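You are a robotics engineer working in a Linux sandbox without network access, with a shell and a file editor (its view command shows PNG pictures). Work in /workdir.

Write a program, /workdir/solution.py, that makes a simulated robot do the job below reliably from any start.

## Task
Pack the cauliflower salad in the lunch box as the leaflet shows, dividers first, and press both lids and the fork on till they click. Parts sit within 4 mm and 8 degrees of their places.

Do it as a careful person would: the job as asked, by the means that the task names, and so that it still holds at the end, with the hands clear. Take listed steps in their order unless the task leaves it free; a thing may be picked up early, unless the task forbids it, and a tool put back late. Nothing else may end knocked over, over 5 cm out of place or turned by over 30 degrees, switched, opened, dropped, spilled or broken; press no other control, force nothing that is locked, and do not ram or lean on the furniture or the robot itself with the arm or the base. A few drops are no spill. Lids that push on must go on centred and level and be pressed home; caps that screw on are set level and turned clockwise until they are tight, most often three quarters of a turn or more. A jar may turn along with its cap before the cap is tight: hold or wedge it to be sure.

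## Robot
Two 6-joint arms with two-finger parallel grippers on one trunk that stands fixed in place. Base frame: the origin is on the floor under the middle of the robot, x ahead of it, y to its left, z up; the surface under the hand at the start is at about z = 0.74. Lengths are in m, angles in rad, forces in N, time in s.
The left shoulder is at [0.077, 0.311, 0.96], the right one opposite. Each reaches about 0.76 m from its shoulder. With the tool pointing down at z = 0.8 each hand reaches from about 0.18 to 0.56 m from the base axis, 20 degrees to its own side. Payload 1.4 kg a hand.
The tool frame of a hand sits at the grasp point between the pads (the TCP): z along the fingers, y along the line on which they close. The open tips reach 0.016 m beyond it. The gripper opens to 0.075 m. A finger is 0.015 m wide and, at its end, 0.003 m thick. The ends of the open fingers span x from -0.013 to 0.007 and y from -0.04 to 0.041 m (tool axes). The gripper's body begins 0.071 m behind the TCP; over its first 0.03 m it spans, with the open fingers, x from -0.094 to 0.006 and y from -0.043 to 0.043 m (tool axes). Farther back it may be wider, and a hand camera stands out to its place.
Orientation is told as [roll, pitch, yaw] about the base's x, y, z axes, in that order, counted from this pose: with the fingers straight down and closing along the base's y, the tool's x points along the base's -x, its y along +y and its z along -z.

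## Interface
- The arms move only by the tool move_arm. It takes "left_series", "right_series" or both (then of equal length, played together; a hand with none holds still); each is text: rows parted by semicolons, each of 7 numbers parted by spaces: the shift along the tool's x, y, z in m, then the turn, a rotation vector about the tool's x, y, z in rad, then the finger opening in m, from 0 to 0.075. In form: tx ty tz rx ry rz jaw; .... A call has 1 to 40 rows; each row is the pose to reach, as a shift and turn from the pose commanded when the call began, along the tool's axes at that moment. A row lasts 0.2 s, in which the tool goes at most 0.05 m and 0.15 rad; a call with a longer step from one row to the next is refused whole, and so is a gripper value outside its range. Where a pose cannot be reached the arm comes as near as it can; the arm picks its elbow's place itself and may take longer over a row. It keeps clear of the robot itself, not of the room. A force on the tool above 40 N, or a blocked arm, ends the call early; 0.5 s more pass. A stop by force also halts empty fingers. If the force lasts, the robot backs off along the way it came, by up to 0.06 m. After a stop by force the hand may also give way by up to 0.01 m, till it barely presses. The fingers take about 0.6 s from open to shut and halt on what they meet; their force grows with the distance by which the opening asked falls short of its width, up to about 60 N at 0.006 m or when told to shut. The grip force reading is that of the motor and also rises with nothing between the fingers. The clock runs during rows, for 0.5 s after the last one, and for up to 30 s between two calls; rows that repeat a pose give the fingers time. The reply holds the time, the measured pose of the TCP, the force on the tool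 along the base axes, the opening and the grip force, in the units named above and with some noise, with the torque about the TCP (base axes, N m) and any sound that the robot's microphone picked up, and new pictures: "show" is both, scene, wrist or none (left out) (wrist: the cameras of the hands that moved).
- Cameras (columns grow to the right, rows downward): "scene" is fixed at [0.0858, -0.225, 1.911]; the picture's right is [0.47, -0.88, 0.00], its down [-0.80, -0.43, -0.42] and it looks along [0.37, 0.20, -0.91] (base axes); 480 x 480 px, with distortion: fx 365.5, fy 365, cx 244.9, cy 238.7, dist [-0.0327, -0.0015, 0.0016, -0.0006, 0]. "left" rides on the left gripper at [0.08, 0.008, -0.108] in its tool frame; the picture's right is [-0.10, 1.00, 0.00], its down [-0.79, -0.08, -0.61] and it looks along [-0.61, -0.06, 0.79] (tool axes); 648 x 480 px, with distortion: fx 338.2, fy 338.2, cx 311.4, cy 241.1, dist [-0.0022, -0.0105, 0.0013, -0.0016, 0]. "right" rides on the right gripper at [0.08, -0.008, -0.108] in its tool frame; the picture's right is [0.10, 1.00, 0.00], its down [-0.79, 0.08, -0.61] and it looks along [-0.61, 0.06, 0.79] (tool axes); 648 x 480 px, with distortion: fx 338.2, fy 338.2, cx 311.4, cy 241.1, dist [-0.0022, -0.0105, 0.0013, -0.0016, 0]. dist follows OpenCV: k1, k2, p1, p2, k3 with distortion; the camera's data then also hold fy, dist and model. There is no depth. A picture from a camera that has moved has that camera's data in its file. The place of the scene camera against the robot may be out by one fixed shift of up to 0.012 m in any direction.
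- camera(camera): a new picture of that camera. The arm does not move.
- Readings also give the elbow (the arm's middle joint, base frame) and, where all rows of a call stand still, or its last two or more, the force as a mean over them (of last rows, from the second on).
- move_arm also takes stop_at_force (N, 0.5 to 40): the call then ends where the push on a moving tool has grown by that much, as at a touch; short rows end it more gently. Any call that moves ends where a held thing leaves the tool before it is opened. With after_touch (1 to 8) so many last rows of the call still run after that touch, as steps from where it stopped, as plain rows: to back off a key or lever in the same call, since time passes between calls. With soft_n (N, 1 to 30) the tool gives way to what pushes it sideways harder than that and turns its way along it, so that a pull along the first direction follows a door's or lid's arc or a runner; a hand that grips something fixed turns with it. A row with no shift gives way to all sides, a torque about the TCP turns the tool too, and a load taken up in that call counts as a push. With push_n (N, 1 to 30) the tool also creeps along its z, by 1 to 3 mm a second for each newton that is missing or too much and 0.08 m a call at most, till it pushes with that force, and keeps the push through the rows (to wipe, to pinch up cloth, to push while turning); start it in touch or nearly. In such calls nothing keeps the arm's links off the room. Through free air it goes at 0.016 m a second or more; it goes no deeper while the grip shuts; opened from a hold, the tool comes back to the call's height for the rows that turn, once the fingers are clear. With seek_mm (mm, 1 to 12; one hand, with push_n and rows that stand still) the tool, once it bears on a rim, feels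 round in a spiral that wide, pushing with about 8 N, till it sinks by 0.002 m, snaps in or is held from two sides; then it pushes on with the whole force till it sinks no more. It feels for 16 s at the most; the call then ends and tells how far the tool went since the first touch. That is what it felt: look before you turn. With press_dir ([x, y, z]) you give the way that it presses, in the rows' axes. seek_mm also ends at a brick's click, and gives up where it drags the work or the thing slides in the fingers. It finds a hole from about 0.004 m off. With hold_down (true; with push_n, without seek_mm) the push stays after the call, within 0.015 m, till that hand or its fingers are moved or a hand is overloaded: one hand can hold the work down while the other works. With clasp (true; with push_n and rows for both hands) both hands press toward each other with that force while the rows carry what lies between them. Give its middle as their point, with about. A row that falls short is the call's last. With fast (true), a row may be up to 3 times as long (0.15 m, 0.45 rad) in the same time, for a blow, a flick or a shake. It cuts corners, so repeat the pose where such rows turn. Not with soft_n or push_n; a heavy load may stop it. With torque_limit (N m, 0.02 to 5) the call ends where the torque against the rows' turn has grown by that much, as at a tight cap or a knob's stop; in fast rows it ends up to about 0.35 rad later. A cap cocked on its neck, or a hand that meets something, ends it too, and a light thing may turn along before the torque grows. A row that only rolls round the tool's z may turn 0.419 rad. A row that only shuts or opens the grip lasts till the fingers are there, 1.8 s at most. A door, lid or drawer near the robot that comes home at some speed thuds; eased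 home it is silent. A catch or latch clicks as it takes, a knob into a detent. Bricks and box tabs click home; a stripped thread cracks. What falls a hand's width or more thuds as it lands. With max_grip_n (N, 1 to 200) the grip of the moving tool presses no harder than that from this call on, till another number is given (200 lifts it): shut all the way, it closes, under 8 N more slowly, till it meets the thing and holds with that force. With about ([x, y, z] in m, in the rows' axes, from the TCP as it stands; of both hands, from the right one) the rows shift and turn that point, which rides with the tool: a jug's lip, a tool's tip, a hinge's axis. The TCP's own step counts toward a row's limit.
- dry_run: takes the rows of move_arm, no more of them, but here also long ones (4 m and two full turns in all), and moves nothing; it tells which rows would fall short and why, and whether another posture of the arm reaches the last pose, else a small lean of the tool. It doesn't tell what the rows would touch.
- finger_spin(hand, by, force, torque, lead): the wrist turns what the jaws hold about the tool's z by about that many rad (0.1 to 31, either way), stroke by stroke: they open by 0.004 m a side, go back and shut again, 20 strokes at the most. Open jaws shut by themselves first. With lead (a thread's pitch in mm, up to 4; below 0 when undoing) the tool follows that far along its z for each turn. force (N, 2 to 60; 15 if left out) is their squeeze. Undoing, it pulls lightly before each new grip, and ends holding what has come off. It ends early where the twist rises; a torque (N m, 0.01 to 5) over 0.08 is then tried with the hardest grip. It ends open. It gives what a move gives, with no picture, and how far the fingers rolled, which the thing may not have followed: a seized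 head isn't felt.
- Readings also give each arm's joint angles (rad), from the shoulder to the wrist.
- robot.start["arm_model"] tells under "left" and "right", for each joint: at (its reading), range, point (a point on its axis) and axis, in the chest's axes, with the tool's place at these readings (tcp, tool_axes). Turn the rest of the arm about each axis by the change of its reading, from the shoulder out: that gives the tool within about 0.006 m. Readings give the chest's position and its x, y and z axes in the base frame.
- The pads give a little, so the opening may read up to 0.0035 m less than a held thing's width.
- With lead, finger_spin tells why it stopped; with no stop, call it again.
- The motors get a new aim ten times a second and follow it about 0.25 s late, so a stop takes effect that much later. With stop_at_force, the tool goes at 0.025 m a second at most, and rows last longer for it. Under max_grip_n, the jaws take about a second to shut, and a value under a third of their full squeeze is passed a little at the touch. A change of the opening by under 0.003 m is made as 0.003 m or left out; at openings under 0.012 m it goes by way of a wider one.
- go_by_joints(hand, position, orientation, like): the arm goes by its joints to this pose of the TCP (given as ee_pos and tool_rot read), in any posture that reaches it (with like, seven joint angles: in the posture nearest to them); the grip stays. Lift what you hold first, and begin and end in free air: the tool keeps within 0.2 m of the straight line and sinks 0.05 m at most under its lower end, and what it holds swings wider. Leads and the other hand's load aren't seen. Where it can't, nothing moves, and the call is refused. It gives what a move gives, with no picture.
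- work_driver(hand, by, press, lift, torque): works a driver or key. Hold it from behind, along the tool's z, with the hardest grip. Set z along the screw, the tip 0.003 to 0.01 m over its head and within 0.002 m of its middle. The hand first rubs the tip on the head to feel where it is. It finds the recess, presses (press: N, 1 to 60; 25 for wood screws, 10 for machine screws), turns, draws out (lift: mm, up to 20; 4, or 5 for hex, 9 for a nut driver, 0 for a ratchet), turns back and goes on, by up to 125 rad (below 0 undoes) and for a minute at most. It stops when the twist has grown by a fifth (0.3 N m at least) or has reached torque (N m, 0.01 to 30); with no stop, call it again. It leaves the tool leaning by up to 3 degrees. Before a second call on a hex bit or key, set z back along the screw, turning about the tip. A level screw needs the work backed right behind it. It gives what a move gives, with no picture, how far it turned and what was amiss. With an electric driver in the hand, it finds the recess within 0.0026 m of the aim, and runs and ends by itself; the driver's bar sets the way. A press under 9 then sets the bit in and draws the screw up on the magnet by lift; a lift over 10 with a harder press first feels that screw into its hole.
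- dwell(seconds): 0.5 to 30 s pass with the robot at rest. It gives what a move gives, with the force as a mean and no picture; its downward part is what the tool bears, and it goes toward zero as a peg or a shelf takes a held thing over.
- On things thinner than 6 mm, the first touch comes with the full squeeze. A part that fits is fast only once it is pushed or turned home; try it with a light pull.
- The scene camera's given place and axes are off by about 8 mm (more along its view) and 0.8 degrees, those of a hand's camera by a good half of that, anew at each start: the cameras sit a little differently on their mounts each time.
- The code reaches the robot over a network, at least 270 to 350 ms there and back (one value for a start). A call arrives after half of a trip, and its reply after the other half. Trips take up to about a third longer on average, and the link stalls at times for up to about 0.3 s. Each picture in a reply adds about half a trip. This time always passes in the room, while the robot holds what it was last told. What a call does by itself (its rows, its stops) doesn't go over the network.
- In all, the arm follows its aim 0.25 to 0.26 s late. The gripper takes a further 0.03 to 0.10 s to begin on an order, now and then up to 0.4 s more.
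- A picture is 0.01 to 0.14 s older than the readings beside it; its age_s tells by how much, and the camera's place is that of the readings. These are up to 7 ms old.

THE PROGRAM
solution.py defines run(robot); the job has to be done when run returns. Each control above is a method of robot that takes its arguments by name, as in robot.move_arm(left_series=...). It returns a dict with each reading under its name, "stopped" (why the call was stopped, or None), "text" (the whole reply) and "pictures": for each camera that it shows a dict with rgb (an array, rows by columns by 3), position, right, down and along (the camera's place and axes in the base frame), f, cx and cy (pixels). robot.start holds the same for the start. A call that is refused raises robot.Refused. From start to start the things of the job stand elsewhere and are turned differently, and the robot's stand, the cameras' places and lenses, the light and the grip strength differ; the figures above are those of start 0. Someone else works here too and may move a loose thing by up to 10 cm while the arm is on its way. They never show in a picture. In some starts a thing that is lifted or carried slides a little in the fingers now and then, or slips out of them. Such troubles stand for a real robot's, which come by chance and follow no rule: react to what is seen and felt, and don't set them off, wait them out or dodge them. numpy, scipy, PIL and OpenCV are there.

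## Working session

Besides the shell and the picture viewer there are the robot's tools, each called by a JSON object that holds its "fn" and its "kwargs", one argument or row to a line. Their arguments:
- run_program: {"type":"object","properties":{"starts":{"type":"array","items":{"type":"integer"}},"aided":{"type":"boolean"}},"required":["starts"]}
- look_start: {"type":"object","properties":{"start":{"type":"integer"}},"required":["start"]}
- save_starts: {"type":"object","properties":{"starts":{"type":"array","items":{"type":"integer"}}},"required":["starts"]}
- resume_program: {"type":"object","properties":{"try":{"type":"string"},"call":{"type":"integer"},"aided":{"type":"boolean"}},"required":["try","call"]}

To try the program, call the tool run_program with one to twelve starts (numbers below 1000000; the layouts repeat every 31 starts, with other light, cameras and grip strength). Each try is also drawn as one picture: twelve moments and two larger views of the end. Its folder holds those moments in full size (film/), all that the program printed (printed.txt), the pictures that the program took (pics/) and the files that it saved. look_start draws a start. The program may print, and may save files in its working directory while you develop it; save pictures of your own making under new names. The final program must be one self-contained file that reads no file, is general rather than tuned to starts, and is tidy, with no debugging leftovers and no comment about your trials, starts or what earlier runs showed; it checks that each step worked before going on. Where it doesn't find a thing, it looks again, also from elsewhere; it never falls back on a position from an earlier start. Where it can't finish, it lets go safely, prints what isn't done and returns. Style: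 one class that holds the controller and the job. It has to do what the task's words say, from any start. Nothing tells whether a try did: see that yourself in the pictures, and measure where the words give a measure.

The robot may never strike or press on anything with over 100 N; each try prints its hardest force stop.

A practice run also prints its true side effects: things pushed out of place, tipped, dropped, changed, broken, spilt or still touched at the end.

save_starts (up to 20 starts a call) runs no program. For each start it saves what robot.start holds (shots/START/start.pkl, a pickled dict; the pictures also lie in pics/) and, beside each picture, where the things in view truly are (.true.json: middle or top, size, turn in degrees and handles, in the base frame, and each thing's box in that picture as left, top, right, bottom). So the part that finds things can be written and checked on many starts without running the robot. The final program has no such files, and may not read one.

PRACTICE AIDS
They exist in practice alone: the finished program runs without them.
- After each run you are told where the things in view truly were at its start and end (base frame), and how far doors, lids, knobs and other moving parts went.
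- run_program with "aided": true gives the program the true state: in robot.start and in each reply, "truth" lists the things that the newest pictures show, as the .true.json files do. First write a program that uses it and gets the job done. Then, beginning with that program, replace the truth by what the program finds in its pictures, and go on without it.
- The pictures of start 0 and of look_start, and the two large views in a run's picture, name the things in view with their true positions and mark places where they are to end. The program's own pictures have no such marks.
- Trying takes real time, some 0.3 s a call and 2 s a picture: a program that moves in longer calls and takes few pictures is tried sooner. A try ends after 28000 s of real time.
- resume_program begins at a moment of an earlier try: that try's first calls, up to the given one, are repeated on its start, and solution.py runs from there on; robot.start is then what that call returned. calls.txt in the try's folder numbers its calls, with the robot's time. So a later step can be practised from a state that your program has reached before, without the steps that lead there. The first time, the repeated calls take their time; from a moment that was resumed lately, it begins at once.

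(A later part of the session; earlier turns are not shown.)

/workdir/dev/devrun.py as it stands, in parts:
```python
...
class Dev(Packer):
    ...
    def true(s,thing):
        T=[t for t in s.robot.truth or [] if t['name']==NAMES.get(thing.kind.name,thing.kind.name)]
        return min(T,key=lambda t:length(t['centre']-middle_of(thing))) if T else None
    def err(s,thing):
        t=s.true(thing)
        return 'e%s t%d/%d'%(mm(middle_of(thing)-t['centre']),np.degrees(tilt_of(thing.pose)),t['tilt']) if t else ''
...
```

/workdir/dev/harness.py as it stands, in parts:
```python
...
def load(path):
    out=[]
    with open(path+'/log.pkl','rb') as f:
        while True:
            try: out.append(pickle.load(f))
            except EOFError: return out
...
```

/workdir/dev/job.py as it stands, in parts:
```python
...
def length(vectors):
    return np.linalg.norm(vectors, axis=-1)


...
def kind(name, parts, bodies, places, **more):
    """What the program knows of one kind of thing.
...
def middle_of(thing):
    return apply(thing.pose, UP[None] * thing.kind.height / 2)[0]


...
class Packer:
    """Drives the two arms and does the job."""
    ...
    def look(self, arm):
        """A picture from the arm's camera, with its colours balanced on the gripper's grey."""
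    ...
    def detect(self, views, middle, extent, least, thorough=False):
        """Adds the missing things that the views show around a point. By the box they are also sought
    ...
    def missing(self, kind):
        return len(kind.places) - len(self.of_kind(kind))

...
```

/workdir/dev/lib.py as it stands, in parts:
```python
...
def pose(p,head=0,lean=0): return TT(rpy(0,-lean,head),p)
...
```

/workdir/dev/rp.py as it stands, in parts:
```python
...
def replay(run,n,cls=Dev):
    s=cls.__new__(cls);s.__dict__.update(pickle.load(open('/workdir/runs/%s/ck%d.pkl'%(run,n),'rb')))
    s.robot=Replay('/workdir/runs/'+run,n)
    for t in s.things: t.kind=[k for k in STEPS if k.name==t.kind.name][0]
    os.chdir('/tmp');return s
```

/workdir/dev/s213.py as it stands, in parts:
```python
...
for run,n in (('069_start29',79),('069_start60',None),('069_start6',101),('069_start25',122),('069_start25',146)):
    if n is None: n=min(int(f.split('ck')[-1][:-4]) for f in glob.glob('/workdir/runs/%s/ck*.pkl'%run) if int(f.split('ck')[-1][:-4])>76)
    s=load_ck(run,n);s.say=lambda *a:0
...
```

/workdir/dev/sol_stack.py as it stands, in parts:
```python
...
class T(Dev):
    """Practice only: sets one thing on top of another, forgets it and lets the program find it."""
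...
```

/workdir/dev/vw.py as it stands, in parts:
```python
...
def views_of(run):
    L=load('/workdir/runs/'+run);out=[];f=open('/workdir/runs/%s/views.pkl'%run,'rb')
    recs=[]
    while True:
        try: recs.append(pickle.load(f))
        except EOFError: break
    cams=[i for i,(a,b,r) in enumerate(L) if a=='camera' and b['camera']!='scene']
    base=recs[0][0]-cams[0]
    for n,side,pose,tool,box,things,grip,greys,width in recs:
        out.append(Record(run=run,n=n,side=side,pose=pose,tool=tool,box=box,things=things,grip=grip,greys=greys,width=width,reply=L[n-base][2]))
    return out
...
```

{"fn": "run_program", "kwargs": {
  "starts": [1,2,3,4,5,7],
  "aided": true
}}

```text
start 1: the program ran to its end; ended at 382 s after 122 calls; force stops 0; side effects: none; picture: runs/074_start1/film.png
truly, at the start (base frame, m): lunch box middle [0.491, 0.037, 0.765], turned -94.0 degrees; divider middle [0.343, -0.198, 0.767], turned -93.0 degrees; divider middle [0.387, -0.2, 0.767], turned -93.0 degrees; raw floret middle [0.518, 0.527, 0.757], turned 27.0 degrees; raw floret middle [0.518, 0.353, 0.765], turned 53.0 degrees; raw floret middle [0.624, 0.433, 0.765], turned 4.0 degrees; raw floret middle [0.36, 0.514, 0.757], turned -110.0 degrees; raw floret middle [0.635, 0.512, 0.757], turned -32.0 degrees; raw floret middle [0.655, 0.352, 0.765], turned 83.0 degrees; cucumber chunk middle [0.442, 0.527, 0.752], turned -43.0 degrees; cucumber chunk middle [0.452, 0.258, 0.76], turned 40.0 degrees; cucumber chunk middle [0.54, 0.277, 0.76], turned -6.0 degrees; sweet corn cup middle [0.332, 0.196, 0.759], turned -136.0 degrees; dressing pot middle [0.344, 0.301, 0.758], turned -79.0 degrees; dressing pot lid middle [0.358, 0.426, 0.746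], turned -38.0 degrees; lunch box lid middle [0.552, -0.372, 0.754], turned -89.0 degrees
truly, at the end (base frame, m): lunch box middle [0.491, 0.037, 0.765], turned -94.0 degrees; divider middle [0.343, -0.198, 0.767], turned -93.0 degrees; divider middle [0.387, -0.2, 0.767], turned -93.0 degrees; raw floret middle [0.518, 0.527, 0.757], turned 27.0 degrees; raw floret middle [0.518, 0.353, 0.765], turned 53.0 degrees; raw floret middle [0.624, 0.433, 0.765], turned 4.0 degrees; raw floret middle [0.443, 0.527, 0.781], turned -112.0 degrees; raw floret middle [0.635, 0.512, 0.757], turned -32.0 degrees; raw floret middle [0.655, 0.352, 0.765], turned 83.0 degrees; cucumber chunk middle [0.442, 0.527, 0.752], turned -43.0 degrees; cucumber chunk middle [0.452, 0.258, 0.76], turned 40.0 degrees; cucumber chunk middle [0.54, 0.277, 0.76], turned -6.0 degrees; sweet corn cup middle [0.332, 0.196, 0.759], turned -136.0 degrees; dressing pot middle [0.344, 0.301, 0.758], turned -79.0 degrees; dressing pot lid middle [0.358, 0.426, 0.746], turned -38.0 degrees; lunch box lid middle [0.552, -0.372, 0.754], turned -89.0 degrees
{'SURVEY': 2, 'STUDY': 1}
121 *** FOUND cpu 31 [] [('floret', [0.461, 0.522, 0.752], np.False_), ('cucumber chunk', [0.442, 0.517, 0.76], np.False_)]
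Not done: divider, floret, cucumber chunk, corn cup, dressing pot, dressing pot lid, lunch box lid, fork
122 END 348 77

start 2: the program ran to its end; ended at 563 s after 171 calls; force stops 0; side effects: none; picture: runs/074_start2/film.png
truly, at the start (base frame, m): lunch box middle [0.503, 0.022, 0.765], turned -90.0 degrees; divider middle [0.366, -0.209, 0.767], turned -99.0 degrees; divider middle [0.41, -0.216, 0.767], turned -99.0 degrees; raw floret middle [0.598, 0.518, 0.757], turned -85.0 degrees; raw floret middle [0.664, 0.515, 0.757], turned -67.0 degrees; raw floret middle [0.366, 0.405, 0.757], turned 89.0 degrees; raw floret middle [0.414, 0.418, 0.756], turned -88.0 degrees; raw floret middle [0.527, 0.529, 0.757], turned 65.0 degrees; raw floret middle [0.348, 0.321, 0.757], turned -36.0 degrees; cucumber chunk middle [0.51, 0.376, 0.76], turned -107.0 degrees; cucumber chunk middle [0.623, 0.422, 0.76], turned 90.0 degrees; cucumber chunk middle [0.66, 0.312, 0.76], turned -109.0 degrees; sweet corn cup middle [0.384, 0.246, 0.759], turned -84.0 degrees; dressing pot middle [0.365, 0.131, 0.758], turned -88.0 degrees; dressing pot lid middle [0.386, 0.52, 0.746], turned -176.0 degrees; lunch box lid middle [0.574, -0.437, 0.754], turned -103.0 degrees
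truly, at the end (base frame, m): lunch box middle [0.497, 0.093, 0.765], turned -90.0 degrees; divider middle [0.366, -0.209, 0.767], turned -99.0 degrees; divider middle [0.41, -0.216, 0.767], turned -99.0 degrees; raw floret middle [0.598, 0.518, 0.757], turned -85.0 degrees; raw floret middle [0.664, 0.515, 0.757], turned -67.0 degrees; raw floret middle [0.366, 0.405, 0.757], turned 89.0 degrees; raw floret middle [0.527, 0.529, 0.757], turned 65.0 degrees; raw floret middle [0.547, 0.181, 0.761], turned 69.0 degrees; cucumber chunk middle [0.623, 0.422, 0.76], turned 90.0 degrees; cucumber chunk middle [0.66, 0.312, 0.76], turned -109.0 degrees; sweet corn cup middle [0.384, 0.246, 0.759], turned -84.0 degrees; dressing pot middle [0.365, 0.131, 0.758], turned -88.0 degrees; dressing pot lid middle [0.386, 0.52, 0.746], turned -176.0 degrees; lunch box lid middle [0.574, -0.437, 0.754], turned -103.0 degrees; picnic fork middle [0.351, 0.01, 0.746], turned -78.0 degrees; thin pole middle [0.398, -0.655, 0.796], turned -90.0 degrees
{'SURVEY': 2, 'STUDY': 1}
170 *** CARRIED 0 e[2.1, 2.0, -0.7] t0/0
Not done: divider, floret, cucumber chunk, corn cup, dressing pot, dressing pot lid, lunch box lid, fork
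171 END 546 119

start 3: the program ran to its end; ended at 561 s after 175 calls; force stops 0; side effects: none; picture: runs/074_start3/film.png
truly, at the start (base frame, m): lunch box middle [0.439, -0.107, 0.765], turned -96.0 degrees; divider middle [0.311, -0.358, 0.767], turned -91.0 degrees; divider middle [0.355, -0.358, 0.767], turned -91.0 degrees; raw floret middle [0.422, 0.333, 0.765], turned -90.0 degrees; raw floret middle [0.476, 0.169, 0.765], turned 92.0 degrees; raw floret middle [0.574, 0.333, 0.765], turned 4.0 degrees; raw floret middle [0.595, 0.216, 0.765], turned 97.0 degrees; raw floret middle [0.498, 0.257, 0.765], turned 98.0 degrees; raw floret middle [0.48, 0.073, 0.757], turned -131.0 degrees; cucumber chunk middle [0.297, 0.024, 0.752], turned -170.0 degrees; cucumber chunk middle [0.329, 0.419, 0.752], turned -144.0 degrees; cucumber chunk middle [0.545, 0.421, 0.752], turned -2.0 degrees; sweet corn cup middle [0.309, 0.114, 0.759], turned -125.0 degrees; dressing pot middle [0.318, 0.207, 0.758], turned -103.0 degrees; dressing pot lid middle [0.319, 0.282, 0.746], turned 93.0 degrees; lunch box lid middle [0.523, -0.444, 0.754], turned -92.0 degrees
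truly, at the end (base frame, m): lunch box middle [0.439, -0.107, 0.765], turned -96.0 degrees; divider middle [0.311, -0.358, 0.767], turned -91.0 degrees; divider middle [0.355, -0.358, 0.767], turned -91.0 degrees; raw floret middle [0.422, 0.333, 0.765], turned -90.0 degrees; raw floret middle [0.476, 0.169, 0.765], turned 92.0 degrees; raw floret middle [0.574, 0.333, 0.765], turned 4.0 degrees; raw floret middle [0.595, 0.216, 0.765], turned 97.0 degrees; raw floret middle [0.498, 0.257, 0.765], turned 98.0 degrees; raw floret middle [0.48, 0.073, 0.757], turned -131.0 degrees; cucumber chunk middle [0.296, 0.024, 0.752], turned -170.0 degrees; cucumber chunk middle [0.296, 0.024, 0.776], turned -121.0 degrees; cucumber chunk middle [0.545, 0.421, 0.752], turned -2.0 degrees; sweet corn cup middle [0.309, 0.114, 0.759], turned -125.0 degrees; dressing pot middle [0.318, 0.207, 0.758], turned -103.0 degrees; dressing pot lid middle [0.319, 0.282, 0.746], turned 93.0 degrees; lunch box lid middle [0.523, -0.444, 0.754], turned -92.0 degrees
{'PICK FAILED': 1, 'SURVEY': 2, 'left the tool': 1, 'STUDY': 1}
174 *** CARRIED None e[0.1, 0.4, 0.0] t0/0
Not done: divider, floret, cucumber chunk, corn cup, dressing pot, dressing pot lid, lunch box lid, fork
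175 END 523 130

start 4: the program ran to its end; ended at 622 s after 196 calls; force stops 0; side effects: none; picture: runs/074_start4/film.png
truly, at the start (base frame, m): lunch box middle [0.419, -0.054, 0.765], turned -87.0 degrees; divider middle [0.33, -0.27, 0.767], turned -103.0 degrees; divider middle [0.373, -0.28, 0.767], turned -103.0 degrees; raw floret middle [0.422, 0.383, 0.765], turned -90.0 degrees; raw floret middle [0.496, 0.276, 0.765], turned 175.0 degrees; raw floret middle [0.305, 0.469, 0.757], turned -31.0 degrees; raw floret middle [0.423, 0.296, 0.765], turned -55.0 degrees; raw floret middle [0.478, 0.483, 0.757], turned -73.0 degrees; raw floret middle [0.501, 0.143, 0.757], turned 148.0 degrees; cucumber chunk middle [0.275, 0.112, 0.752], turned 84.0 degrees; cucumber chunk middle [0.363, 0.391, 0.756], turned -169.0 degrees; cucumber chunk middle [0.61, 0.261, 0.76], turned 121.0 degrees; sweet corn cup middle [0.354, 0.131, 0.759], turned -163.0 degrees; dressing pot middle [0.321, 0.267, 0.758], turned -87.0 degrees; dressing pot lid middle [0.289, 0.379, 0.746], turned 148.0 degrees; lunch box lid middle [0.508, -0.398, 0.754], turned -90.0 degrees
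truly, at the end (base frame, m): lunch box middle [0.419, -0.054, 0.765], turned -87.0 degrees; divider middle [0.33, -0.27, 0.767], turned -103.0 degrees; divider middle [0.373, -0.28, 0.767], turned -103.0 degrees; raw floret middle [0.422, 0.383, 0.765], turned -90.0 degrees; raw floret middle [0.496, 0.276, 0.765], turned 175.0 degrees; raw floret middle [0.463, 0.038, 0.761], turned -165.0 degrees; raw floret middle [0.423, 0.296, 0.765], turned -55.0 degrees; raw floret middle [0.478, 0.483, 0.757], turned -73.0 degrees; raw floret middle [0.501, 0.143, 0.757], turned 148.0 degrees; cucumber chunk middle [0.271, 0.113, 0.752], turned 84.0 degrees; cucumber chunk middle [0.363, 0.391, 0.756], turned -169.0 degrees; cucumber chunk middle [0.61, 0.261, 0.76], turned 121.0 degrees; sweet corn cup middle [0.354, 0.131, 0.759], turned -163.0 degrees; dressing pot middle [0.321, 0.267, 0.758], turned -87.0 degrees; dressing pot lid middle [0.289, 0.379, 0.746], turned 148.0 degrees; lunch box lid middle [0.508, -0.398, 0.754], turned -90.0 degrees
{'SURVEY': 2, 'STUDY': 1}
195 *** CARRIED None e[0.8, -0.9, -0.6] t0/0
Not done: divider, floret, cucumber chunk, corn cup, dressing pot, dressing pot lid, lunch box lid, fork
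196 END 559 128

start 5: the program ran to its end; ended at 547 s after 161 calls; force stops 0; side effects: none; picture: runs/074_start5/film.png
truly, at the start (base frame, m): lunch box middle [0.445, -0.113, 0.765], turned -89.0 degrees; divider middle [0.304, -0.336, 0.767], turned -80.0 degrees; divider middle [0.347, -0.328, 0.767], turned -80.0 degrees; raw floret middle [0.434, 0.432, 0.757], turned -111.0 degrees; raw floret middle [0.485, 0.097, 0.757], turned -23.0 degrees; raw floret middle [0.567, 0.428, 0.757], turned -31.0 degrees; raw floret middle [0.585, 0.348, 0.765], turned 93.0 degrees; raw floret middle [0.498, 0.257, 0.765], turned 98.0 degrees; raw floret middle [0.605, 0.267, 0.765], turned -140.0 degrees; cucumber chunk middle [0.401, 0.219, 0.76], turned -81.0 degrees; cucumber chunk middle [0.32, 0.434, 0.752], turned -177.0 degrees; cucumber chunk middle [0.4, 0.064, 0.752], turned 63.0 degrees; sweet corn cup middle [0.309, 0.003, 0.759], turned -121.0 degrees; dressing pot middle [0.318, 0.221, 0.758], turned -123.0 degrees; dressing pot lid middle [0.323, 0.321, 0.746], turned -53.0 degrees; lunch box lid middle [0.51, -0.488, 0.754], turned 80.0 degrees
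truly, at the end (base frame, m): lunch box middle [0.445, -0.113, 0.765], turned -89.0 degrees; divider middle [0.304, -0.336, 0.767], turned -80.0 degrees; divider middle [0.347, -0.328, 0.767], turned -80.0 degrees; raw floret middle [0.327, 0.432, 0.781], turned 179.0 degrees; raw floret middle [0.485, 0.097, 0.757], turned -23.0 degrees; raw floret middle [0.567, 0.428, 0.757], turned -31.0 degrees; raw floret middle [0.585, 0.348, 0.765], turned 93.0 degrees; raw floret middle [0.498, 0.257, 0.765], turned 98.0 degrees; raw floret middle [0.605, 0.267, 0.765], turned -140.0 degrees; cucumber chunk middle [0.401, 0.219, 0.76], turned -81.0 degrees; cucumber chunk middle [0.32, 0.434, 0.752], turned -177.0 degrees; cucumber chunk middle [0.4, 0.064, 0.752], turned 63.0 degrees; sweet corn cup middle [0.309, 0.003, 0.759], turned -121.0 degrees; dressing pot middle [0.318, 0.221, 0.758], turned -123.0 degrees; dressing pot lid middle [0.323, 0.321, 0.746], turned -53.0 degrees; lunch box lid middle [0.51, -0.488, 0.754], turned 80.0 degrees
{'SURVEY': 2, 'STUDY': 1}
160 *** FOUND cpu 99 [] []
Not done: divider, floret, cucumber chunk, corn cup, dressing pot, dressing pot lid, lunch box lid, fork
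161 END 559 148

start 7: the program ran to its end; ended at 564 s after 182 calls; force stops 0; side effects: none; picture: runs/074_start7/film.png
truly, at the start (base frame, m): lunch box middle [0.553, 0.072, 0.765], turned -90.0 degrees; divider middle [0.412, -0.215, 0.767], turned -103.0 degrees; divider middle [0.455, -0.225, 0.767], turned -103.0 degrees; raw floret middle [0.522, 0.483, 0.765], turned -90.0 degrees; raw floret middle [0.704, 0.39, 0.765], turned 101.0 degrees; raw floret middle [0.674, 0.483, 0.765], turned 4.0 degrees; raw floret middle [0.443, 0.569, 0.757], turned 85.0 degrees; raw floret middle [0.592, 0.583, 0.757], turned -68.0 degrees; raw floret middle [0.48, 0.232, 0.757], turned -24.0 degrees; cucumber chunk middle [0.497, 0.418, 0.76], turned -10.0 degrees; cucumber chunk middle [0.462, 0.502, 0.752], turned 157.0 degrees; cucumber chunk middle [0.593, 0.255, 0.752], turned -61.0 degrees; sweet corn cup middle [0.402, 0.234, 0.759], turned 11.0 degrees; dressing pot middle [0.423, 0.397, 0.758], turned 93.0 degrees; dressing pot lid middle [0.363, 0.515, 0.746], turned -149.0 degrees; lunch box lid middle [0.642, -0.277, 0.754], turned -89.0 degrees
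truly, at the end (base frame, m): lunch box middle [0.553, 0.072, 0.765], turned -90.0 degrees; divider middle [0.412, -0.215, 0.767], turned -103.0 degrees; divider middle [0.455, -0.225, 0.767], turned -103.0 degrees; raw floret middle [0.522, 0.483, 0.765], turned -90.0 degrees; raw floret middle [0.704, 0.39, 0.765], turned 101.0 degrees; raw floret middle [0.674, 0.483, 0.765], turned 4.0 degrees; raw floret middle [0.609, 0.158, 0.761], turned 54.0 degrees; raw floret middle [0.592, 0.583, 0.757], turned -68.0 degrees; raw floret middle [0.48, 0.232, 0.757], turned -24.0 degrees; cucumber chunk middle [0.497, 0.418, 0.76], turned -10.0 degrees; cucumber chunk middle [0.462, 0.502, 0.752], turned 157.0 degrees; cucumber chunk middle [0.593, 0.255, 0.752], turned -61.0 degrees; sweet corn cup middle [0.402, 0.234, 0.759], turned 11.0 degrees; dressing pot middle [0.423, 0.397, 0.758], turned 93.0 degrees; dressing pot lid middle [0.363, 0.515, 0.746], turned -149.0 degrees; lunch box lid middle [0.642, -0.277, 0.754], turned -89.0 degrees
{'SURVEY': 2, 'STUDY': 1}
181 *** CARRIED None e[2.2, -0.2, 0.1] t0/0
Not done: divider, floret, cucumber chunk, corn cup, dressing pot, dressing pot lid, lunch box lid, fork
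182 END 543 127
```

```bash
cd /workdir; cp dev/final_v4.py solution.py; for s in 1 2 3 4 5 7; do echo "=== $s"; sed -n '/STACK/,$p' runs/074_start$s/dev.txt | cut -c1-330; done
```

```text
=== 1
72 *** STACK floret on cucumber chunk [0.441 0.529 0.763]
72 PICK floret [0.359 0.516] left cost1.5 [ 0.37 -0.08]
75   confirm floret 1 sc0.99 seen1.00 d [0.0, -1.7, 0.1] e[-1.4, -0.1, -0.4] t0/0
83   down [0.6, 0.2, -1.1] [-0.7, 0.3, -0.0] att [0.0, 0.0, 0.0] F [-0.0, 0.0, 3.0]
87   grip sc0.70 seen0.70 w 37.8 d [0.9, -0.0, 0.6] [-0.0, -0.1, -0.0] e[-2.7, 1.1, -1.3] t0/2
93   down [-0.6, -0.8, -0.1] [-0.3, 0.2, -0.6] att [-0.0, -0.0, -0.0] F [1.0, 1.0, 2.0]
96 *** stacked e[-1.6, 2.0, -1.1] t0/0
96 STUDY floret [0.421 0.459]
102   admit [('floret', 0.42), ('floret', 0.37), ('floret', 0.16)] []
102 SURVEY
121   missing [] unsure ['floret', 'floret', 'cucumber chunk']
121   studied [0.09, 0.0, 0.07] e[-21.6, -68.0, -24.3] t0/0
121 *** FOUND cpu 31 [] [('floret', [0.461, 0.522, 0.752], np.False_), ('cucumber chunk', [0.442, 0.517, 0.76], np.False_)]
Not done: divider, floret, cucumber chunk, corn cup, dressing pot, dressing pot lid, lunch box lid, fork
122 END 348 77
=== 2
72 *** STACK floret on cucumber chunk [0.51  0.377 0.773]
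72 PICK floret [0.35  0.322] left cost1.5 [ 0.33 -0.1 ]
75   confirm floret 1 sc0.94 seen1.00 d [-1.1, 0.5, -0.0] e[0.8, 1.6, -0.5] t0/0
81   down [-0.8, -0.3, 0.3] [0.2, -0.6, -0.1] att [-0.0, -15.0, -0.0] F [1.0, 1.0, 2.0]
85   grip sc0.71 seen0.82 w 38.6 d [0.3, 0.0, 0.4] [0.0, -0.0, 0.0] e[1.5, 2.5, 0.1] t0/0
93   down [-0.3, 0.4, -2.1] [0.1, 0.8, 0.0] att [105.0, -14.0, 0.0] F [-6.0, -3.0, 1.0]
96 *** stacked e[2.1, 2.0, 0.5] t0/0
96 STUDY floret [0.49  0.307]
103   admit [('floret', 0.68), ('floret', 0.37), ('floret', 0.15), ('floret', 0.2)] []
103   admit [('floret', 0.25), ('floret', 0.32), ('floret', 0.18)] []
103 SURVEY
122   admit [('floret', 0.53), ('floret', 0.21), ('floret', 0.33), ('floret', 0.18), ('floret', 0.18), ('floret', 0.29), ('floret', 0.15), ('floret', 0.24)] []
142   admit [('floret', 0.86), ('floret', 0.67), ('floret', 0.89), ('floret', 0.42), ('floret', 0.67), ('floret', 0.21), ('floret', 0.16), ('floret', 0.25), ('cucumb', 0.96), ('cucumb', 0.79), ('cucumb', 0.98), ('cucumb', 0.98), ('cucumb', 0.95), ('fork', 0.8), ('fork', 0.39), ('fork', 0.47)] [('cucumber chunk', 'e[1.1, 1.7, -0.
142   admit [('floret', 0.52), ('floret', 0.33), ('floret', 0.33), ('floret', 0.38), ('floret', 0.47), ('floret', 0.21), ('floret', 0.17), ('floret', 0.18), ('floret', 0.27), ('floret', 0.66), ('floret', 0.18), ('floret', 0.2), ('floret', 0.18), ('floret', 0.19), ('floret', 0.16), ('floret', 0.19), ('floret', 0.15), ('floret', 0
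142   missing [] unsure ['cucumber chunk', 'floret', 'floret']
142   studied [0.2, 0.12, 0.12, 0.1, 0.22, 0.25, 0.21, 0.11, 0.12] e[-17.9, -68.0, -32.3] t0/0
142 *** FOUND cpu 72 [] [('cucumber chunk', [0.511, 0.377, 0.747], np.True_), ('floret', [0.509, 0.377, 0.771], np.True_)]
142 PICK floret [0.509 0.377] left cost2.5 direct
145   confirm floret 1 sc0.95 seen1.00 d [0.2, 1.5, -0.0] e[1.2, 3.4, -1.5] t0/0
152   down [-0.7, 0.3, 0.2] [0.4, 0.8, 0.1] att [-90.0, 0.0, 11.0] F [-1.0, 0.0, 2.0]
156   grip sc0.71 seen0.70 w 37.8 d [0.3, -0.0, 0.1] [-0.0, -0.1, -0.0] e[2.8, 2.1, -1.2] t0/0
164   down [-1.2, 0.3, -0.4] [-0.3, 0.7, 0.1] att [-90.0, -1.0, 11.0] F [-1.0, 1.0, 2.0]
167   let go est[-0.3, -0.2, 0.7] t0 F [-2.0, 1.0, 1.0]
170   confirm floret 1 sc0.92 seen0.94 d [-0.3, -1.1, 0.0] est[-0.3, -1.1, 0.0] t0 TRUE[-0.9, -1.3, 0.3] t0
170 *** CARRIED 0 e[2.1, 2.0, -0.7] t0/0
Not done: divider, floret, cucumber chunk, corn cup, dressing pot, dressing pot lid, lunch box lid, fork
171 END 546 119
=== 3
71 *** STACK cucumber chunk on cucumber chunk [0.297 0.025 0.765]
71 PICK cucumber chunk [0.328 0.422] left cost1.5 [0.36 0.06]
74   confirm cucumber 1 sc0.90 seen1.00 d [-0.9, 0.7, 0.0] e[-1.6, 3.3, 0.6] t0/0
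82   down [-0.9, -0.4, 1.2] [0.2, -0.3, -0.4] att [0.0, -19.0, 0.0] F [0.0, 0.0, 3.0]
86   grip sc0.69 seen0.78 w 40.3 d [0.4, -0.1, 1.1] [-0.0, -0.3, -0.0] e[-1.7, 0.3, 0.5] t0/0
91   down [-1.9, 1.2, -0.5] [1.4, 0.2, -0.0] att [15.0, -19.0, -0.0] F [-2.0, 2.0, 3.0]
94 *** stacked e[-0.1, -1.4, 1.3] t0/0
94 STUDY cucumber chunk [ 0.277 -0.045]
101   admit [('cucumb', 0.34), ('cucumb', 0.17)] []
101   admit [('cucumb', 0.86), ('cucumb', 0.3)] []
101 SURVEY
121   admit [('cucumb', 0.74), ('cucumb', 0.23)] [('cucumber chunk', 'e[0.1, -0.5, -1.5] t3/0')]
141   admit [('cucumb', 0.94), ('cucumb', 0.59), ('cucumb', 0.21), ('cucumb', 0.35)] []
141   admit [('cucumb', 0.56), ('cucumb', 0.85), ('cucumb', 0.26), ('cucumb', 0.83), ('cucumb', 0.53), ('cucumb', 0.21)] []
161   admit [('cucumb', 0.97), ('cucumb', 0.62), ('cucumb', 0.16), ('cucumb', 0.17)] []
161   admit [('cucumb', 0.86), ('cucumb', 0.68), ('cucumb', 0.89), ('cucumb', 0.17), ('cucumb', 0.5), ('cucumb', 0.89), ('cucumb', 0.3), ('cucumb', 0.36), ('cucumb', 0.2), ('cucumb', 0.18)] [('cucumber chunk', 'e[-15.6, 0.9, 28.7] t10/0')]
161   missing [] unsure ['cucumber chunk']
161   studied [0.18, 0.07, 0.0, 0.0, 0.09, 0.03, 0.0, 0.02, 0.08] e[-20.1, -69.4, 0.0] t0/0
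161 *** FOUND cpu 81 [] [('cucumber chunk', [0.297, 0.025, 0.763], np.True_)]
161 PICK cucumber chunk [0.297 0.025] right cost0.2 direct
163   confirm cucumber 1 sc0.58 seen1.00 d [-0.5, -0.0, 0.9] e[-0.4, -0.5, -0.6] t3/0
170   down [0.3, 1.0, 0.8] [-0.4, 0.1, 0.3] att [91.0, 20.0, -2.0] F [-0.0, 0.0, 2.0]
   ! 172 move_arm ['stopped in row 10 (right hand): the held thing left the tool; the commanded pose is now the measured one']
174   PICK FAILED w 0.0
174 *** CARRIED None e[0.1, 0.4, 0.0] t0/0
Not done: divider, floret, cucumber chunk, corn cup, dressing pot, dressing pot lid, lunch box lid, fork
175 END 523 130
=== 4
74 *** STACK floret on cucumber chunk [0.275 0.11  0.765]
74 PICK floret [0.305 0.47 ] left cost1.5 [ 0.28 -0.14]
77   confirm floret 1 sc0.98 seen1.00 d [-1.4, 1.5, -0.0] e[-1.4, 2.7, -0.3] t0/0
84   down [1.3, 0.7, 1.0] [0.2, 0.4, 0.0] att [0.0, 0.0, -0.0] F [-1.0, 0.0, 3.0]
88   grip sc0.81 seen0.86 w 39.8 d [0.5, -0.0, 0.5] [-0.0, -0.0, -0.0] e[-0.6, -1.0, 0.5] t0/0
94   down [1.8, -1.2, 0.7] [0.4, -0.4, 0.6] att [-0.0, -1.0, -0.0] F [-0.0, 0.0, 2.0]
97 *** stacked e[-2.1, 0.0, 0.4] t0/0
97 STUDY floret [0.255 0.04 ]
103   admit [('floret', 0.24)] []
103   admit [('floret', 0.36), ('floret', 0.21)] []
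103 SURVEY
122   admit [('floret', 0.77), ('floret', 0.3)] [('floret', 'e[1.1, -1.7, -2.1] t2/0')]
142   admit [('cucumb', 0.89), ('cucumb', 0.89), ('cucumb', 0.23), ('cucumb', 0.27), ('cucumb', 0.89)] [('cucumber chunk', 'e[0.8, 2.4, -1.7] t12/12'), ('cucumber chunk', 'e[4.3, 1.4, -3.2] t0/0')]
142   admit [('cucumb', 0.89), ('cucumb', 0.85), ('cucumb', 0.62)] []
162   admit [('cucumb', 0.91), ('cucumb', 0.91), ('cucumb', 0.31), ('cucumb', 0.9), ('cucumb', 0.43), ('cucumb', 0.24)] [('cucumber chunk', 'e[1.5, 0.2, -2.5] t0/0'), ('cucumber chunk', 'e[-2.6, 2.8, 2.5] t12/12')]
162   admit [('cucumb', 0.83), ('cucumb', 0.87), ('cucumb', 0.16), ('cucumb', 0.7), ('cucumb', 0.29), ('cucumb', 0.27), ('cucumb', 0.26)] [('cucumber chunk', 'e[-20.4, 9.5, 26.4] t1/12')]
162   missing [] unsure ['cucumber chunk', 'cucumber chunk']
162   studied [0.0, 0.04] e[-22.1, -70.0, -24.3] t0/0
162 *** FOUND cpu 76 [] [('floret', [0.279, 0.108, 0.762], np.True_)]
162 PICK floret [0.279 0.108] right cost2.3 direct
164   confirm floret 1 sc0.68 seen1.00 d [-0.6, 1.8, 0.1] e[0.5, 0.0, -2.0] t2/0
172   down [-1.2, -1.2, -1.0] [0.8, 1.8, -0.4] att [75.0, 15.0, 24.0] F [4.0, 4.0, -1.0]
177   grip sc0.46 seen0.83 w 37.0 d [0.0, -0.0, -0.1] [0.0, -0.0, -0.0] e[2.5, -0.5, -2.6] t0/1
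184   down [-0.7, -0.1, 0.7] [-0.0, 0.1, 0.0] att [-57.0, 16.0, 26.0] F [-1.0, 0.0, 3.0]
185   let go est[-0.5, 0.2, 2.2] t0 F [1.0, 1.0, 2.0]
188   confirm floret 1 sc0.91 seen1.00 d [-2.6, -0.9, -0.0] est[-2.6, -0.8, -0.0] t0 TRUE[-2.0, 0.2, 0.3] t0
188 INSPECT 1
195   confirm floret 3 sc0.98 seen0.94 d [-0.4, 0.3, 0.1] est[-3.0, -0.5, 0.0] t0 TRUE[-1.2, -0.2, 0.3] t0
195 *** CARRIED None e[0.8, -0.9, -0.6] t0/0
Not done: divider, floret, cucumber chunk, corn cup, dressing pot, dressing pot lid, lunch box lid, fork
196 END 559 128
=== 5
71 *** STACK floret on cucumber chunk [0.321 0.435 0.765]
71 PICK floret [0.433 0.431] left cost1.5 [0.28 0.1 ]
74   confirm floret 1 sc0.95 seen1.00 d [-1.0, 2.3, 0.0] e[-1.6, 0.8, -0.2] t0/0
82   down [0.5, -0.2, 0.9] [0.5, 0.3, -0.3] att [75.0, -15.0, -0.0] F [0.0, -1.0, 3.0]
86   grip sc0.67 seen0.72 w 36.7 d [1.3, -0.0, 0.8] [-0.0, -0.2, -0.0] e[-2.1, 1.4, 3.5] t0/15
92   down [0.3, 0.4, 1.3] [-0.2, 0.5, -0.2] att [-0.0, -15.0, -0.0] F [-1.0, 0.0, 4.0]
95 *** stacked e[-5.9, 3.2, 0.9] t0/0
95 STUDY floret [0.301 0.365]
101   admit [('floret', 0.16), ('floret', 0.23)] []
101 SURVEY
120   admit [('cucumb', 0.67), ('cucumb', 0.39), ('cucumb', 0.31), ('cucumb', 0.31), ('cucumb', 0.17)] []
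140   admit [('floret', 0.65), ('floret', 0.69), ('floret', 0.65), ('floret', 0.61), ('floret', 0.38), ('floret', 0.2), ('floret', 0.54), ('floret', 0.25), ('floret', 0.22), ('floret', 0.17), ('floret', 0.16), ('floret', 0.16), ('floret', 0.18), ('cucumb', 0.28), ('cucumb', 0.92), ('cucumb', 0.83), ('cucumb', 0.3)] [('floret', '
140   admit [('cucumb', 0.16), ('cucumb', 0.21), ('cucumb', 0.78), ('cucumb', 0.71), ('cucumb', 0.28), ('cucumb', 0.18), ('cucumb', 0.22), ('cucumb', 0.23)] []
160   admit [('floret', 0.72), ('floret', 0.42), ('floret', 0.42), ('floret', 0.51), ('floret', 0.51), ('floret', 0.49), ('floret', 0.24), ('floret', 0.18), ('floret', 0.18), ('floret', 0.27), ('floret', 0.17), ('floret', 0.31), ('cucumb', 0.75), ('cucumb', 0.21), ('cucumb', 0.96)] [('floret', 'e[9.7, 5.7, -22.7] t64/0')]
160   admit [('cucumb', 0.66), ('cucumb', 0.8), ('cucumb', 0.56), ('cucumb', 0.36), ('cucumb', 0.2), ('cucumb', 0.34), ('cucumb', 0.18), ('cucumb', 0.19), ('cucumb', 0.25)] [('cucumber chunk', 'e[-17.2, 25.5, 16.6] t1/0')]
160   missing [] unsure ['floret']
160   studied [0.04, 0.07] e[-25.9, -66.8, -24.3] t0/0
160 *** FOUND cpu 99 [] []
Not done: divider, floret, cucumber chunk, corn cup, dressing pot, dressing pot lid, lunch box lid, fork
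161 END 559 148
=== 7
71 *** STACK floret on cucumber chunk [0.461 0.503 0.763]
71 PICK floret [0.441 0.57 ] left cost1.5 [ 0.38 -0.04]
74   confirm floret 1 sc0.95 seen1.00 d [0.8, 1.1, 0.0] e[-1.6, 1.8, -0.8] t0/0
84   down [1.0, 1.4, 1.1] [0.6, 0.0, -0.0] att [135.0, -15.0, 0.0] F [-0.0, -1.0, 2.0]
88   grip sc0.79 seen0.69 w 37.1 d [0.4, 0.0, 0.5] [0.0, -0.1, 0.0] e[-0.1, 1.3, -1.0] t0/1
96   down [0.5, 0.2, 0.2] [1.0, 0.2, -0.2] att [120.0, -15.0, 0.0] F [1.0, 2.0, 2.0]
99 *** stacked e[-0.2, 0.0, -1.2] t0/0
99 STUDY floret [0.441 0.433]
106   admit [('floret', 0.42), ('floret', 0.32), ('floret', 0.16), ('floret', 0.21), ('floret', 0.23)] []
106 SURVEY
125   admit [('cucumb', 0.2)] []
145   admit [('floret', 0.62), ('floret', 0.6), ('floret', 0.8), ('floret', 0.48), ('floret', 0.54), ('floret', 0.53), ('floret', 0.36), ('floret', 0.22), ('floret', 0.62), ('cucumb', 0.5), ('cucumb', 0.68), ('cucumb', 0.48), ('cucumb', 0.2), ('lunch ', 0.37), ('lunch ', 0.26), ('lunch ', 0.23), ('lunch ', 0.18), ('lunch ', 0.21
145   admit [('floret', 0.63), ('floret', 0.49), ('floret', 0.59), ('floret', 0.48), ('floret', 0.17), ('floret', 0.27), ('floret', 0.39), ('floret', 0.62), ('floret', 0.27), ('floret', 0.21), ('floret', 0.18), ('floret', 0.16), ('floret', 0.36), ('floret', 0.2), ('floret', 0.39), ('floret', 0.35), ('floret', 0.21), ('floret', 0
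145   missing [] unsure ['lunch box lid', 'cucumber chunk', 'fork']
145   studied [0.01, 0.02] e[-20.2, -70.0, -24.3] t0/0
145 *** FOUND cpu 82 [] [('cucumber chunk', [0.46, 0.5, 0.741], np.False_), ('floret', [0.457, 0.499, 0.767], np.True_)]
145 PICK floret [0.457 0.499] left cost2.4 direct
148   confirm floret 1 sc0.34 seen1.00 d [-0.7, 2.0, -0.1] e[-3.6, -0.9, 3.0] t3/0
154   down [0.5, -0.2, 1.1] [0.4, -0.6, -0.1] att [-44.0, 14.0, 22.0] F [0.0, -1.0, 3.0]
158   grip sc0.63 seen0.64 w 33.1 d [1.3, -0.0, 0.9] [0.0, -0.1, -0.0] e[-1.5, 2.3, 3.3] t0/3
168   down [1.9, -1.2, 2.4] [0.2, -0.2, -0.3] att [-60.0, 15.0, 26.0] F [-6.0, 2.0, 2.0]
172   let go est[1.1, -0.2, 2.8] t0 F [-0.0, 1.0, 3.0]
175   confirm floret 1 sc0.90 seen1.00 d [3.9, -3.1, 0.2] est[3.9, -3.1, 0.2] t0 TRUE[5.2, -3.3, 0.3] t0
175 INSPECT 1
181   confirm floret 3 sc0.92 seen0.90 d [0.4, -0.7, 0.1] est[4.3, -3.8, 0.4] t0 TRUE[5.1, -3.3, 0.3] t0
181 *** CARRIED None e[2.2, -0.2, 0.1] t0/0
Not done: divider, floret, cucumber chunk, corn cup, dressing pot, dressing pot lid, lunch box lid, fork
182 END 543 127
```

```bash
cd /workdir/dev; cat harness.py; cat rp.py | head -60; cat lib.py | head -40; grep -n "def patches" -A45 src/b_pics.py; ls -t s*.py | head -5
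```

```text
"""Development only: records every call, and keeps checkpoints for resume_program."""
import pickle,sys,os,time,traceback,cv2,numpy as np
np.set_printoptions(precision=4,suppress=True,linewidth=170)
class Rec:
    def __init__(s,robot):
        s.r=robot;s.Refused=robot.Refused;s.start=robot.start;s.n=0;s.f=open('log.pkl','wb');s.truth=robot.start.get('truth');s.put('start',{},robot.start);s.last=robot.start
    def put(s,name,kw,r):
        r=dict(r);r['pictures']={k:{**p,'rgb':cv2.imencode('.png',p['rgb'],[cv2.IMWRITE_PNG_COMPRESSION,1])[1]} for k,p in (r.get('pictures') or {}).items()}
        pickle.dump((name,kw,r),s.f);s.f.flush()
    def __getattr__(s,name):
        def call(**kw):
            r=getattr(s.r,name)(**kw);s.n+=1;s.put(name,kw,r);s.last=r
            if r.get('truth'): s.truth=r['truth']
            notes=[l for l in r['text'].split('\n') if l and not l.startswith(('left_','right_','chest','time','stops so','left joints allow','right joints allow'))]
            if notes and name!='camera': print('   !',s.n,name,notes)
            return r
        return call
def load(path):
    out=[]
    with open(path+'/log.pkl','rb') as f:
        while True:
            try: out.append(pickle.load(f))
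            except EOFError: return out
def decode(r):
    r=dict(r);r['pictures']={k:{**p,'rgb':cv2.imdecode(p['rgb'],1)} for k,p in r['pictures'].items()};return r
class Replay:
    def __init__(s,path,at=0): s.L=load(path);s.start=decode(s.L[0][2]);s.n=at;s.Refused=KeyError;s.truth=None
    def __getattr__(s,name):
        def call(**kw):
            s.n+=1;assert s.L[s.n][0]==name,(s.n,name,s.L[s.n][0]);r=decode(s.L[s.n][2]);s.truth=r.get('truth') or s.truth;s.last=r;return r
        return call
def sheet(ims,cols,path='/workdir/dev/a.png',flip=True):
    ims=[np.clip(i[::-1,::-1] if flip else i,0,255).astype(np.uint8) for i in ims];ims+=[ims[0]*0]*(-len(ims)%cols)
    cv2.imwrite(path,np.vstack([np.hstack(ims[r:r+cols]) for r in range(0,len(ims),cols)])[...,::-1])
from devrun import *
def replay(run,n,cls=Dev):
    s=cls.__new__(cls);s.__dict__.update(pickle.load(open('/workdir/runs/%s/ck%d.pkl'%(run,n),'rb')))
    s.robot=Replay('/workdir/runs/'+run,n)
    for t in s.things: t.kind=[k for k in STEPS if k.name==t.kind.name][0]
    os.chdir('/tmp');return s
import pickle,numpy as np,time,cv2
from scipy.spatial.transform import Rotation as Rot
np.set_printoptions(precision=4,suppress=True,linewidth=170)
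R0=np.diag([-1.,1,-1])
def rpy(r,p,y): return Rot.from_euler('xyz',[r,p,y]).as_matrix()@R0
def rx(a): c,s=np.cos(a),np.sin(a); return np.array([[1,0,0],[0,c,-s],[0,s,c]])
def ry(a): c,s=np.cos(a),np.sin(a); return np.array([[c,0,s],[0,1,0],[-s,0,c]])
def rz(a): c,s=np.cos(a),np.sin(a); return np.array([[c,-s,0],[s,c,0],[0,0,1]])
def TT(R,p):
    T=np.eye(4);T[:3,:3]=R;T[:3,3]=p;return T
def inv(T): return TT(T[:3,:3].T,-T[:3,:3].T@T[:3,3])
def rv(R): return Rot.from_matrix(R).as_rotvec()
def ex(w): return Rot.from_rotvec(w).as_matrix()
def pose(p,head=0,lean=0): return TT(rpy(0,-lean,head),p)
SY={'left':.3,'right':-.3}
RT=np.array([[0,0,1.],[0,1,0],[-1,0,0]])
LO=np.array([-2.58,-1.535,.035-np.pi/2,-1.535,-1.535,-2.059]);HI=np.array([2.58,2.059,3.054-np.pi/2,1.535,1.535,2.059])
def canon(h,a):
    s=1 if h=='right' else -1
    return np.array([s*a[0],a[1],a[3]-np.pi/2,a[4],-s*(a[5]-np.pi/2),s*a[6]])
def fk(h,q,full=False):
    R=rz(q[0]);p=np.array([.06,SY[h],.96]);P=[p];A=[R[:,2]]
    p=p+R@[.02,0,0];P.append(p);A.append(R[:,1]);R=R@ry(q[1])
    p=p+R@[0,0,.264];P.append(p);A.append(R[:,1]);R=R@ry(q[2])
    p=p+R@[.245,0,.06];P.append(p);A.append(R[:,1]);R=R@ry(q[3])
    p=p+R@[.074,0,0];P.append(p);A.append(R[:,2]);R=R@rz(q[4])
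    P.append(p);A.append(R[:,0]);R=R@rx(q[5])
    T=TT(R@RT,p+R@[.1663,0,-.044])
    return (T,np.array(P),np.array(A)) if full else T
def ik(h,T):
    R=T[:3,:3]@RT.T;W=T[:3,3]-R@[.1663,0,-.044]-[.06,SY[h],.96]
    q1=np.arctan2(W[1],W[0]);M=rz(-q1)@R
    q5=np.arcsin(np.clip(M[1,0],-1,1));s=np.arctan2(-M[2,0],M[0,0]);q6=np.arctan2(-M[1,2],M[1,1])
    x=np.hypot(W[0],W[1])-.02-.074*np.cos(s);z=W[2]+.074*np.sin(s)
    a,b=.264,np.hypot(.245,.06);d=np.hypot(x,z)
    c=(d*d-a*a-b*b)/(2*a*b)
    if abs(c)>1: return None
    e=np.arccos(c);q2=np.arctan2(x,z)-np.arctan2(b*np.sin(e),a+b*np.cos(e));q3=e-np.arctan2(.245,.06)
    return np.array([q1,q2,q3,s-q2-q3,q5,q6])
def reach(h,T,m=.05,e=.35):
297:def patches(views, face, low, high, count, lift=0.0):
298-    """The poses, within these bounds and so far above the table, at which a coloured face stands
299-    out most from its surround."""
300-    cell = 0.002
301-    rim = int(max(face.size) / 2 / cell) + 12
302-    steps = np.arange(-rim, rim + 1) * cell
303-    xs, ys = (np.arange(a + steps[0], b + steps[-1], cell) for a, b in zip(low, high))
304-    seen = evidence(views, face.colour, xs, ys, face.height + lift)
305-    seen = cv2.morphologyEx(seen, cv2.MORPH_CLOSE, disc(3))     # glare leaves holes
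306-    xs, ys, scores = xs[rim:-rim], ys[rim:-rim], []
307-    yaws = np.arange(0, np.pi, 0.05) if face.size[0] != face.size[1] else [0.0]
308-    for yaw in yaws:
309-        shape = solid(level(0, 0, -0.5, yaw), (*face.size, 1), face.corner)
310-        gap = distance(grid(steps, steps, [0]), shape).reshape(len(steps), -1)
311-        inside, around = gap < 0, (gap > 0.012) & (gap < 0.022)
312-        kernel = np.float32(inside / inside.sum() - 0.8 * around / around.sum())
313-        scores.append(cv2.filter2D(seen, -1, kernel)[rim:-rim, rim:-rim])
314-    score, turn, poses = np.max(scores, 0), np.argmax(scores, 0), []
315-    while len(poses) < count and score.max() > 0.2:
316-        i, j = np.unravel_index(score.argmax(), score.shape)
317-        poses.append(level(xs[i], ys[j], TABLE + lift, yaws[turn[i, j]]))
318-        shape = solid(raised(poses[-1], -0.5), (*face.size, 1), face.corner)
319-        score[distance(grid(xs, ys, [TABLE]), shape).reshape(score.shape) < 0.016] = 0
320-    return poses
sol_stack.py
sol_nook.py
s216.py
s215.py
s214.py
```

```bash
cd /workdir/dev; nproc; cat > s220.py <<'EOF'
from rp import *
import io,contextlib
run='074_start'+sys.argv[1]
cks=sorted(int(os.path.basename(p)[2:-4]) for p in glob.glob('/workdir/runs/%s/ck*.pkl'%run))
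s=replay(run,cks[-1])
V=[]
with open('/workdir/runs/%s/views.pkl'%run,'rb') as f:
    while True:
        try: V.append(pickle.load(f))
        except EOFError: break
views=[];T={}
for n,side,pose,*rest in V:
    if n>cks[-1]:
        arm=s.left if side=='left' else s.right;arm.width=rest[-1];s.robot.n=n-1
        v=Packer.look(s,arm);v.pose=pose;views.append(v)
        for t in s.robot.truth: T[(t['name'],tuple(np.round(t['centre'],2)))]=t
s.robot.truth=list(T.values())
views=views[3:];print(run,len(views))
s.things=[];c=time.process_time()
s.detect(views,s.box[:3,3],1.0,0.5,thorough=True)
print('cpu',int(time.process_time()-c),[(k.name,s.missing(k)) for k in STEPS if s.missing(k)])
for t in s.things:
    if length(middle_of(t)-s.true(t)['centre'])>.007 or t.pose[2,3]>.757: print('  ',t.kind.name,t.pose[:3,3].round(3),t.sure,s.err(t))
EOF
for s in 1 2 3 4 5 7; do OMP_NUM_THREADS=1 python s220.py $s > /tmp/o$s.txt 2>&1 & done; wait; for s in 1 2 3 4 5 7; do python - <<EOF
import re
for l in open('/tmp/o$s.txt'):
    print(re.sub(r"\('\w+ ?', 0\.[0-3]\d?\),? ?","",l.rstrip())[:420])
EOF
done
```

```text
2
074_start1 9
121   admit [('floret', 0.57), ('floret', 0.63), ('cucumb', 0.61), ('floret', 0.44), ] [('floret', 'e[1.9, 1.6, -5.7] t1/0')]
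cpu 69 [('floret', 1), ('cucumber chunk', 1)]
Traceback (most recent call last):
  File "/workdir/dev/s220.py", line 23, in <module>
    if length(middle_of(t)-s.true(t)['centre'])>.007 or t.pose[2,3]>.757: print('  ',t.kind.name,t.pose[:3,3].round(3),t.sure,s.err(t))
                           ~~~~~~~~~^^^^^^^^^^
TypeError: 'NoneType' object is not subscriptable
074_start2 22
170   admit [('floret', 0.4), ('floret', 0.49), ('floret', 0.4), ('floret', 0.5), ('floret', 0.4), ('floret', 0.83), ('floret', 0.42), ] [('floret', 'e[1.2, 2.5, -2.1] t1/0')]
cpu 64 []
   floret [0.509 0.377 0.77 ] True e[1.2, 2.5, -2.1] t1/0
074_start3 28
163   admit [('cucumb', 0.81), ('cucumb', 0.91), ('cucumb', 0.81), ] [('cucumber chunk', 'e[-0.9, -0.2, 0.6] t0/0')]
cpu 59 [('cucumber chunk', 1)]
   cucumber chunk [0.296 0.026 0.765] True e[-0.9, -0.2, 0.6] t0/0
074_start4 34
195   admit [('floret', 0.69), ('floret', 0.54), ('floret', 0.43), ('cucumb', 0.86), ('cucumb', 0.78), ('floret', 0.71), ('cucumb', 0.82), ] [('floret', 'e[-1.0, -0.5, 2.5] t1/0')]
cpu 122 [('cucumber chunk', 1)]
Traceback (most recent call last):
  File "/workdir/dev/s220.py", line 23, in <module>
    if length(middle_of(t)-s.true(t)['centre'])>.007 or t.pose[2,3]>.757: print('  ',t.kind.name,t.pose[:3,3].round(3),t.sure,s.err(t))
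                           ~~~~~~~~~^^^^^^^^^^
TypeError: 'NoneType' object is not subscriptable
074_start5 27
160   admit [('floret', 0.58), ('floret', 0.56), ('floret', 0.5), ('cucumb', 0.76), ('cucumb', 0.83), ('floret', 0.4), ] [('floret', 'e[2.4, 2.5, -5.5] t2/0')]
cpu 109 [('cucumber chunk', 1)]
Traceback (most recent call last):
  File "/workdir/dev/s220.py", line 23, in <module>
    if length(middle_of(t)-s.true(t)['centre'])>.007 or t.pose[2,3]>.757: print('  ',t.kind.name,t.pose[:3,3].round(3),t.sure,s.err(t))
                           ~~~~~~~~~^^^^^^^^^^
TypeError: 'NoneType' object is not subscriptable
074_start7 25
181   admit [('divide', 0.43), ('divide', 0.51), ('cucumb', 0.49), ('cucumb', 0.82), ('lunch ', 0.57), ('divide', 0.79), ('divide', 0.72), ('lunch ', 0.56), ('divide', 0.73), ('divide', 0.43), ('lunch ', 0.5), ('lunch ', 0.65)] [('lunch box lid', 'e[-161.1, -206.5, 66.5] t9/0'), ('divider', 'e[-23.6, -12.4, 39.1] t1/0')]
cpu 88 [('cucumber chunk', 1)]
   divider [ 0.401 -0.222  0.745] True e[-11.1, -7.5, 0.4] t0/0
   floret [0.47  0.508 0.753] False e[5.4, 4.5, -12.1] t12/0
Traceback (most recent call last):
  File "/workdir/dev/s220.py", line 23, in <module>
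    if length(middle_of(t)-s.true(t)['centre'])>.007 or t.pose[2,3]>.757: print('  ',t.kind.name,t.pose[:3,3].round(3),t.sure,s.err(t))
                           ~~~~~~~~~^^^^^^^^^^
TypeError: 'NoneType' object is not subscriptable
```

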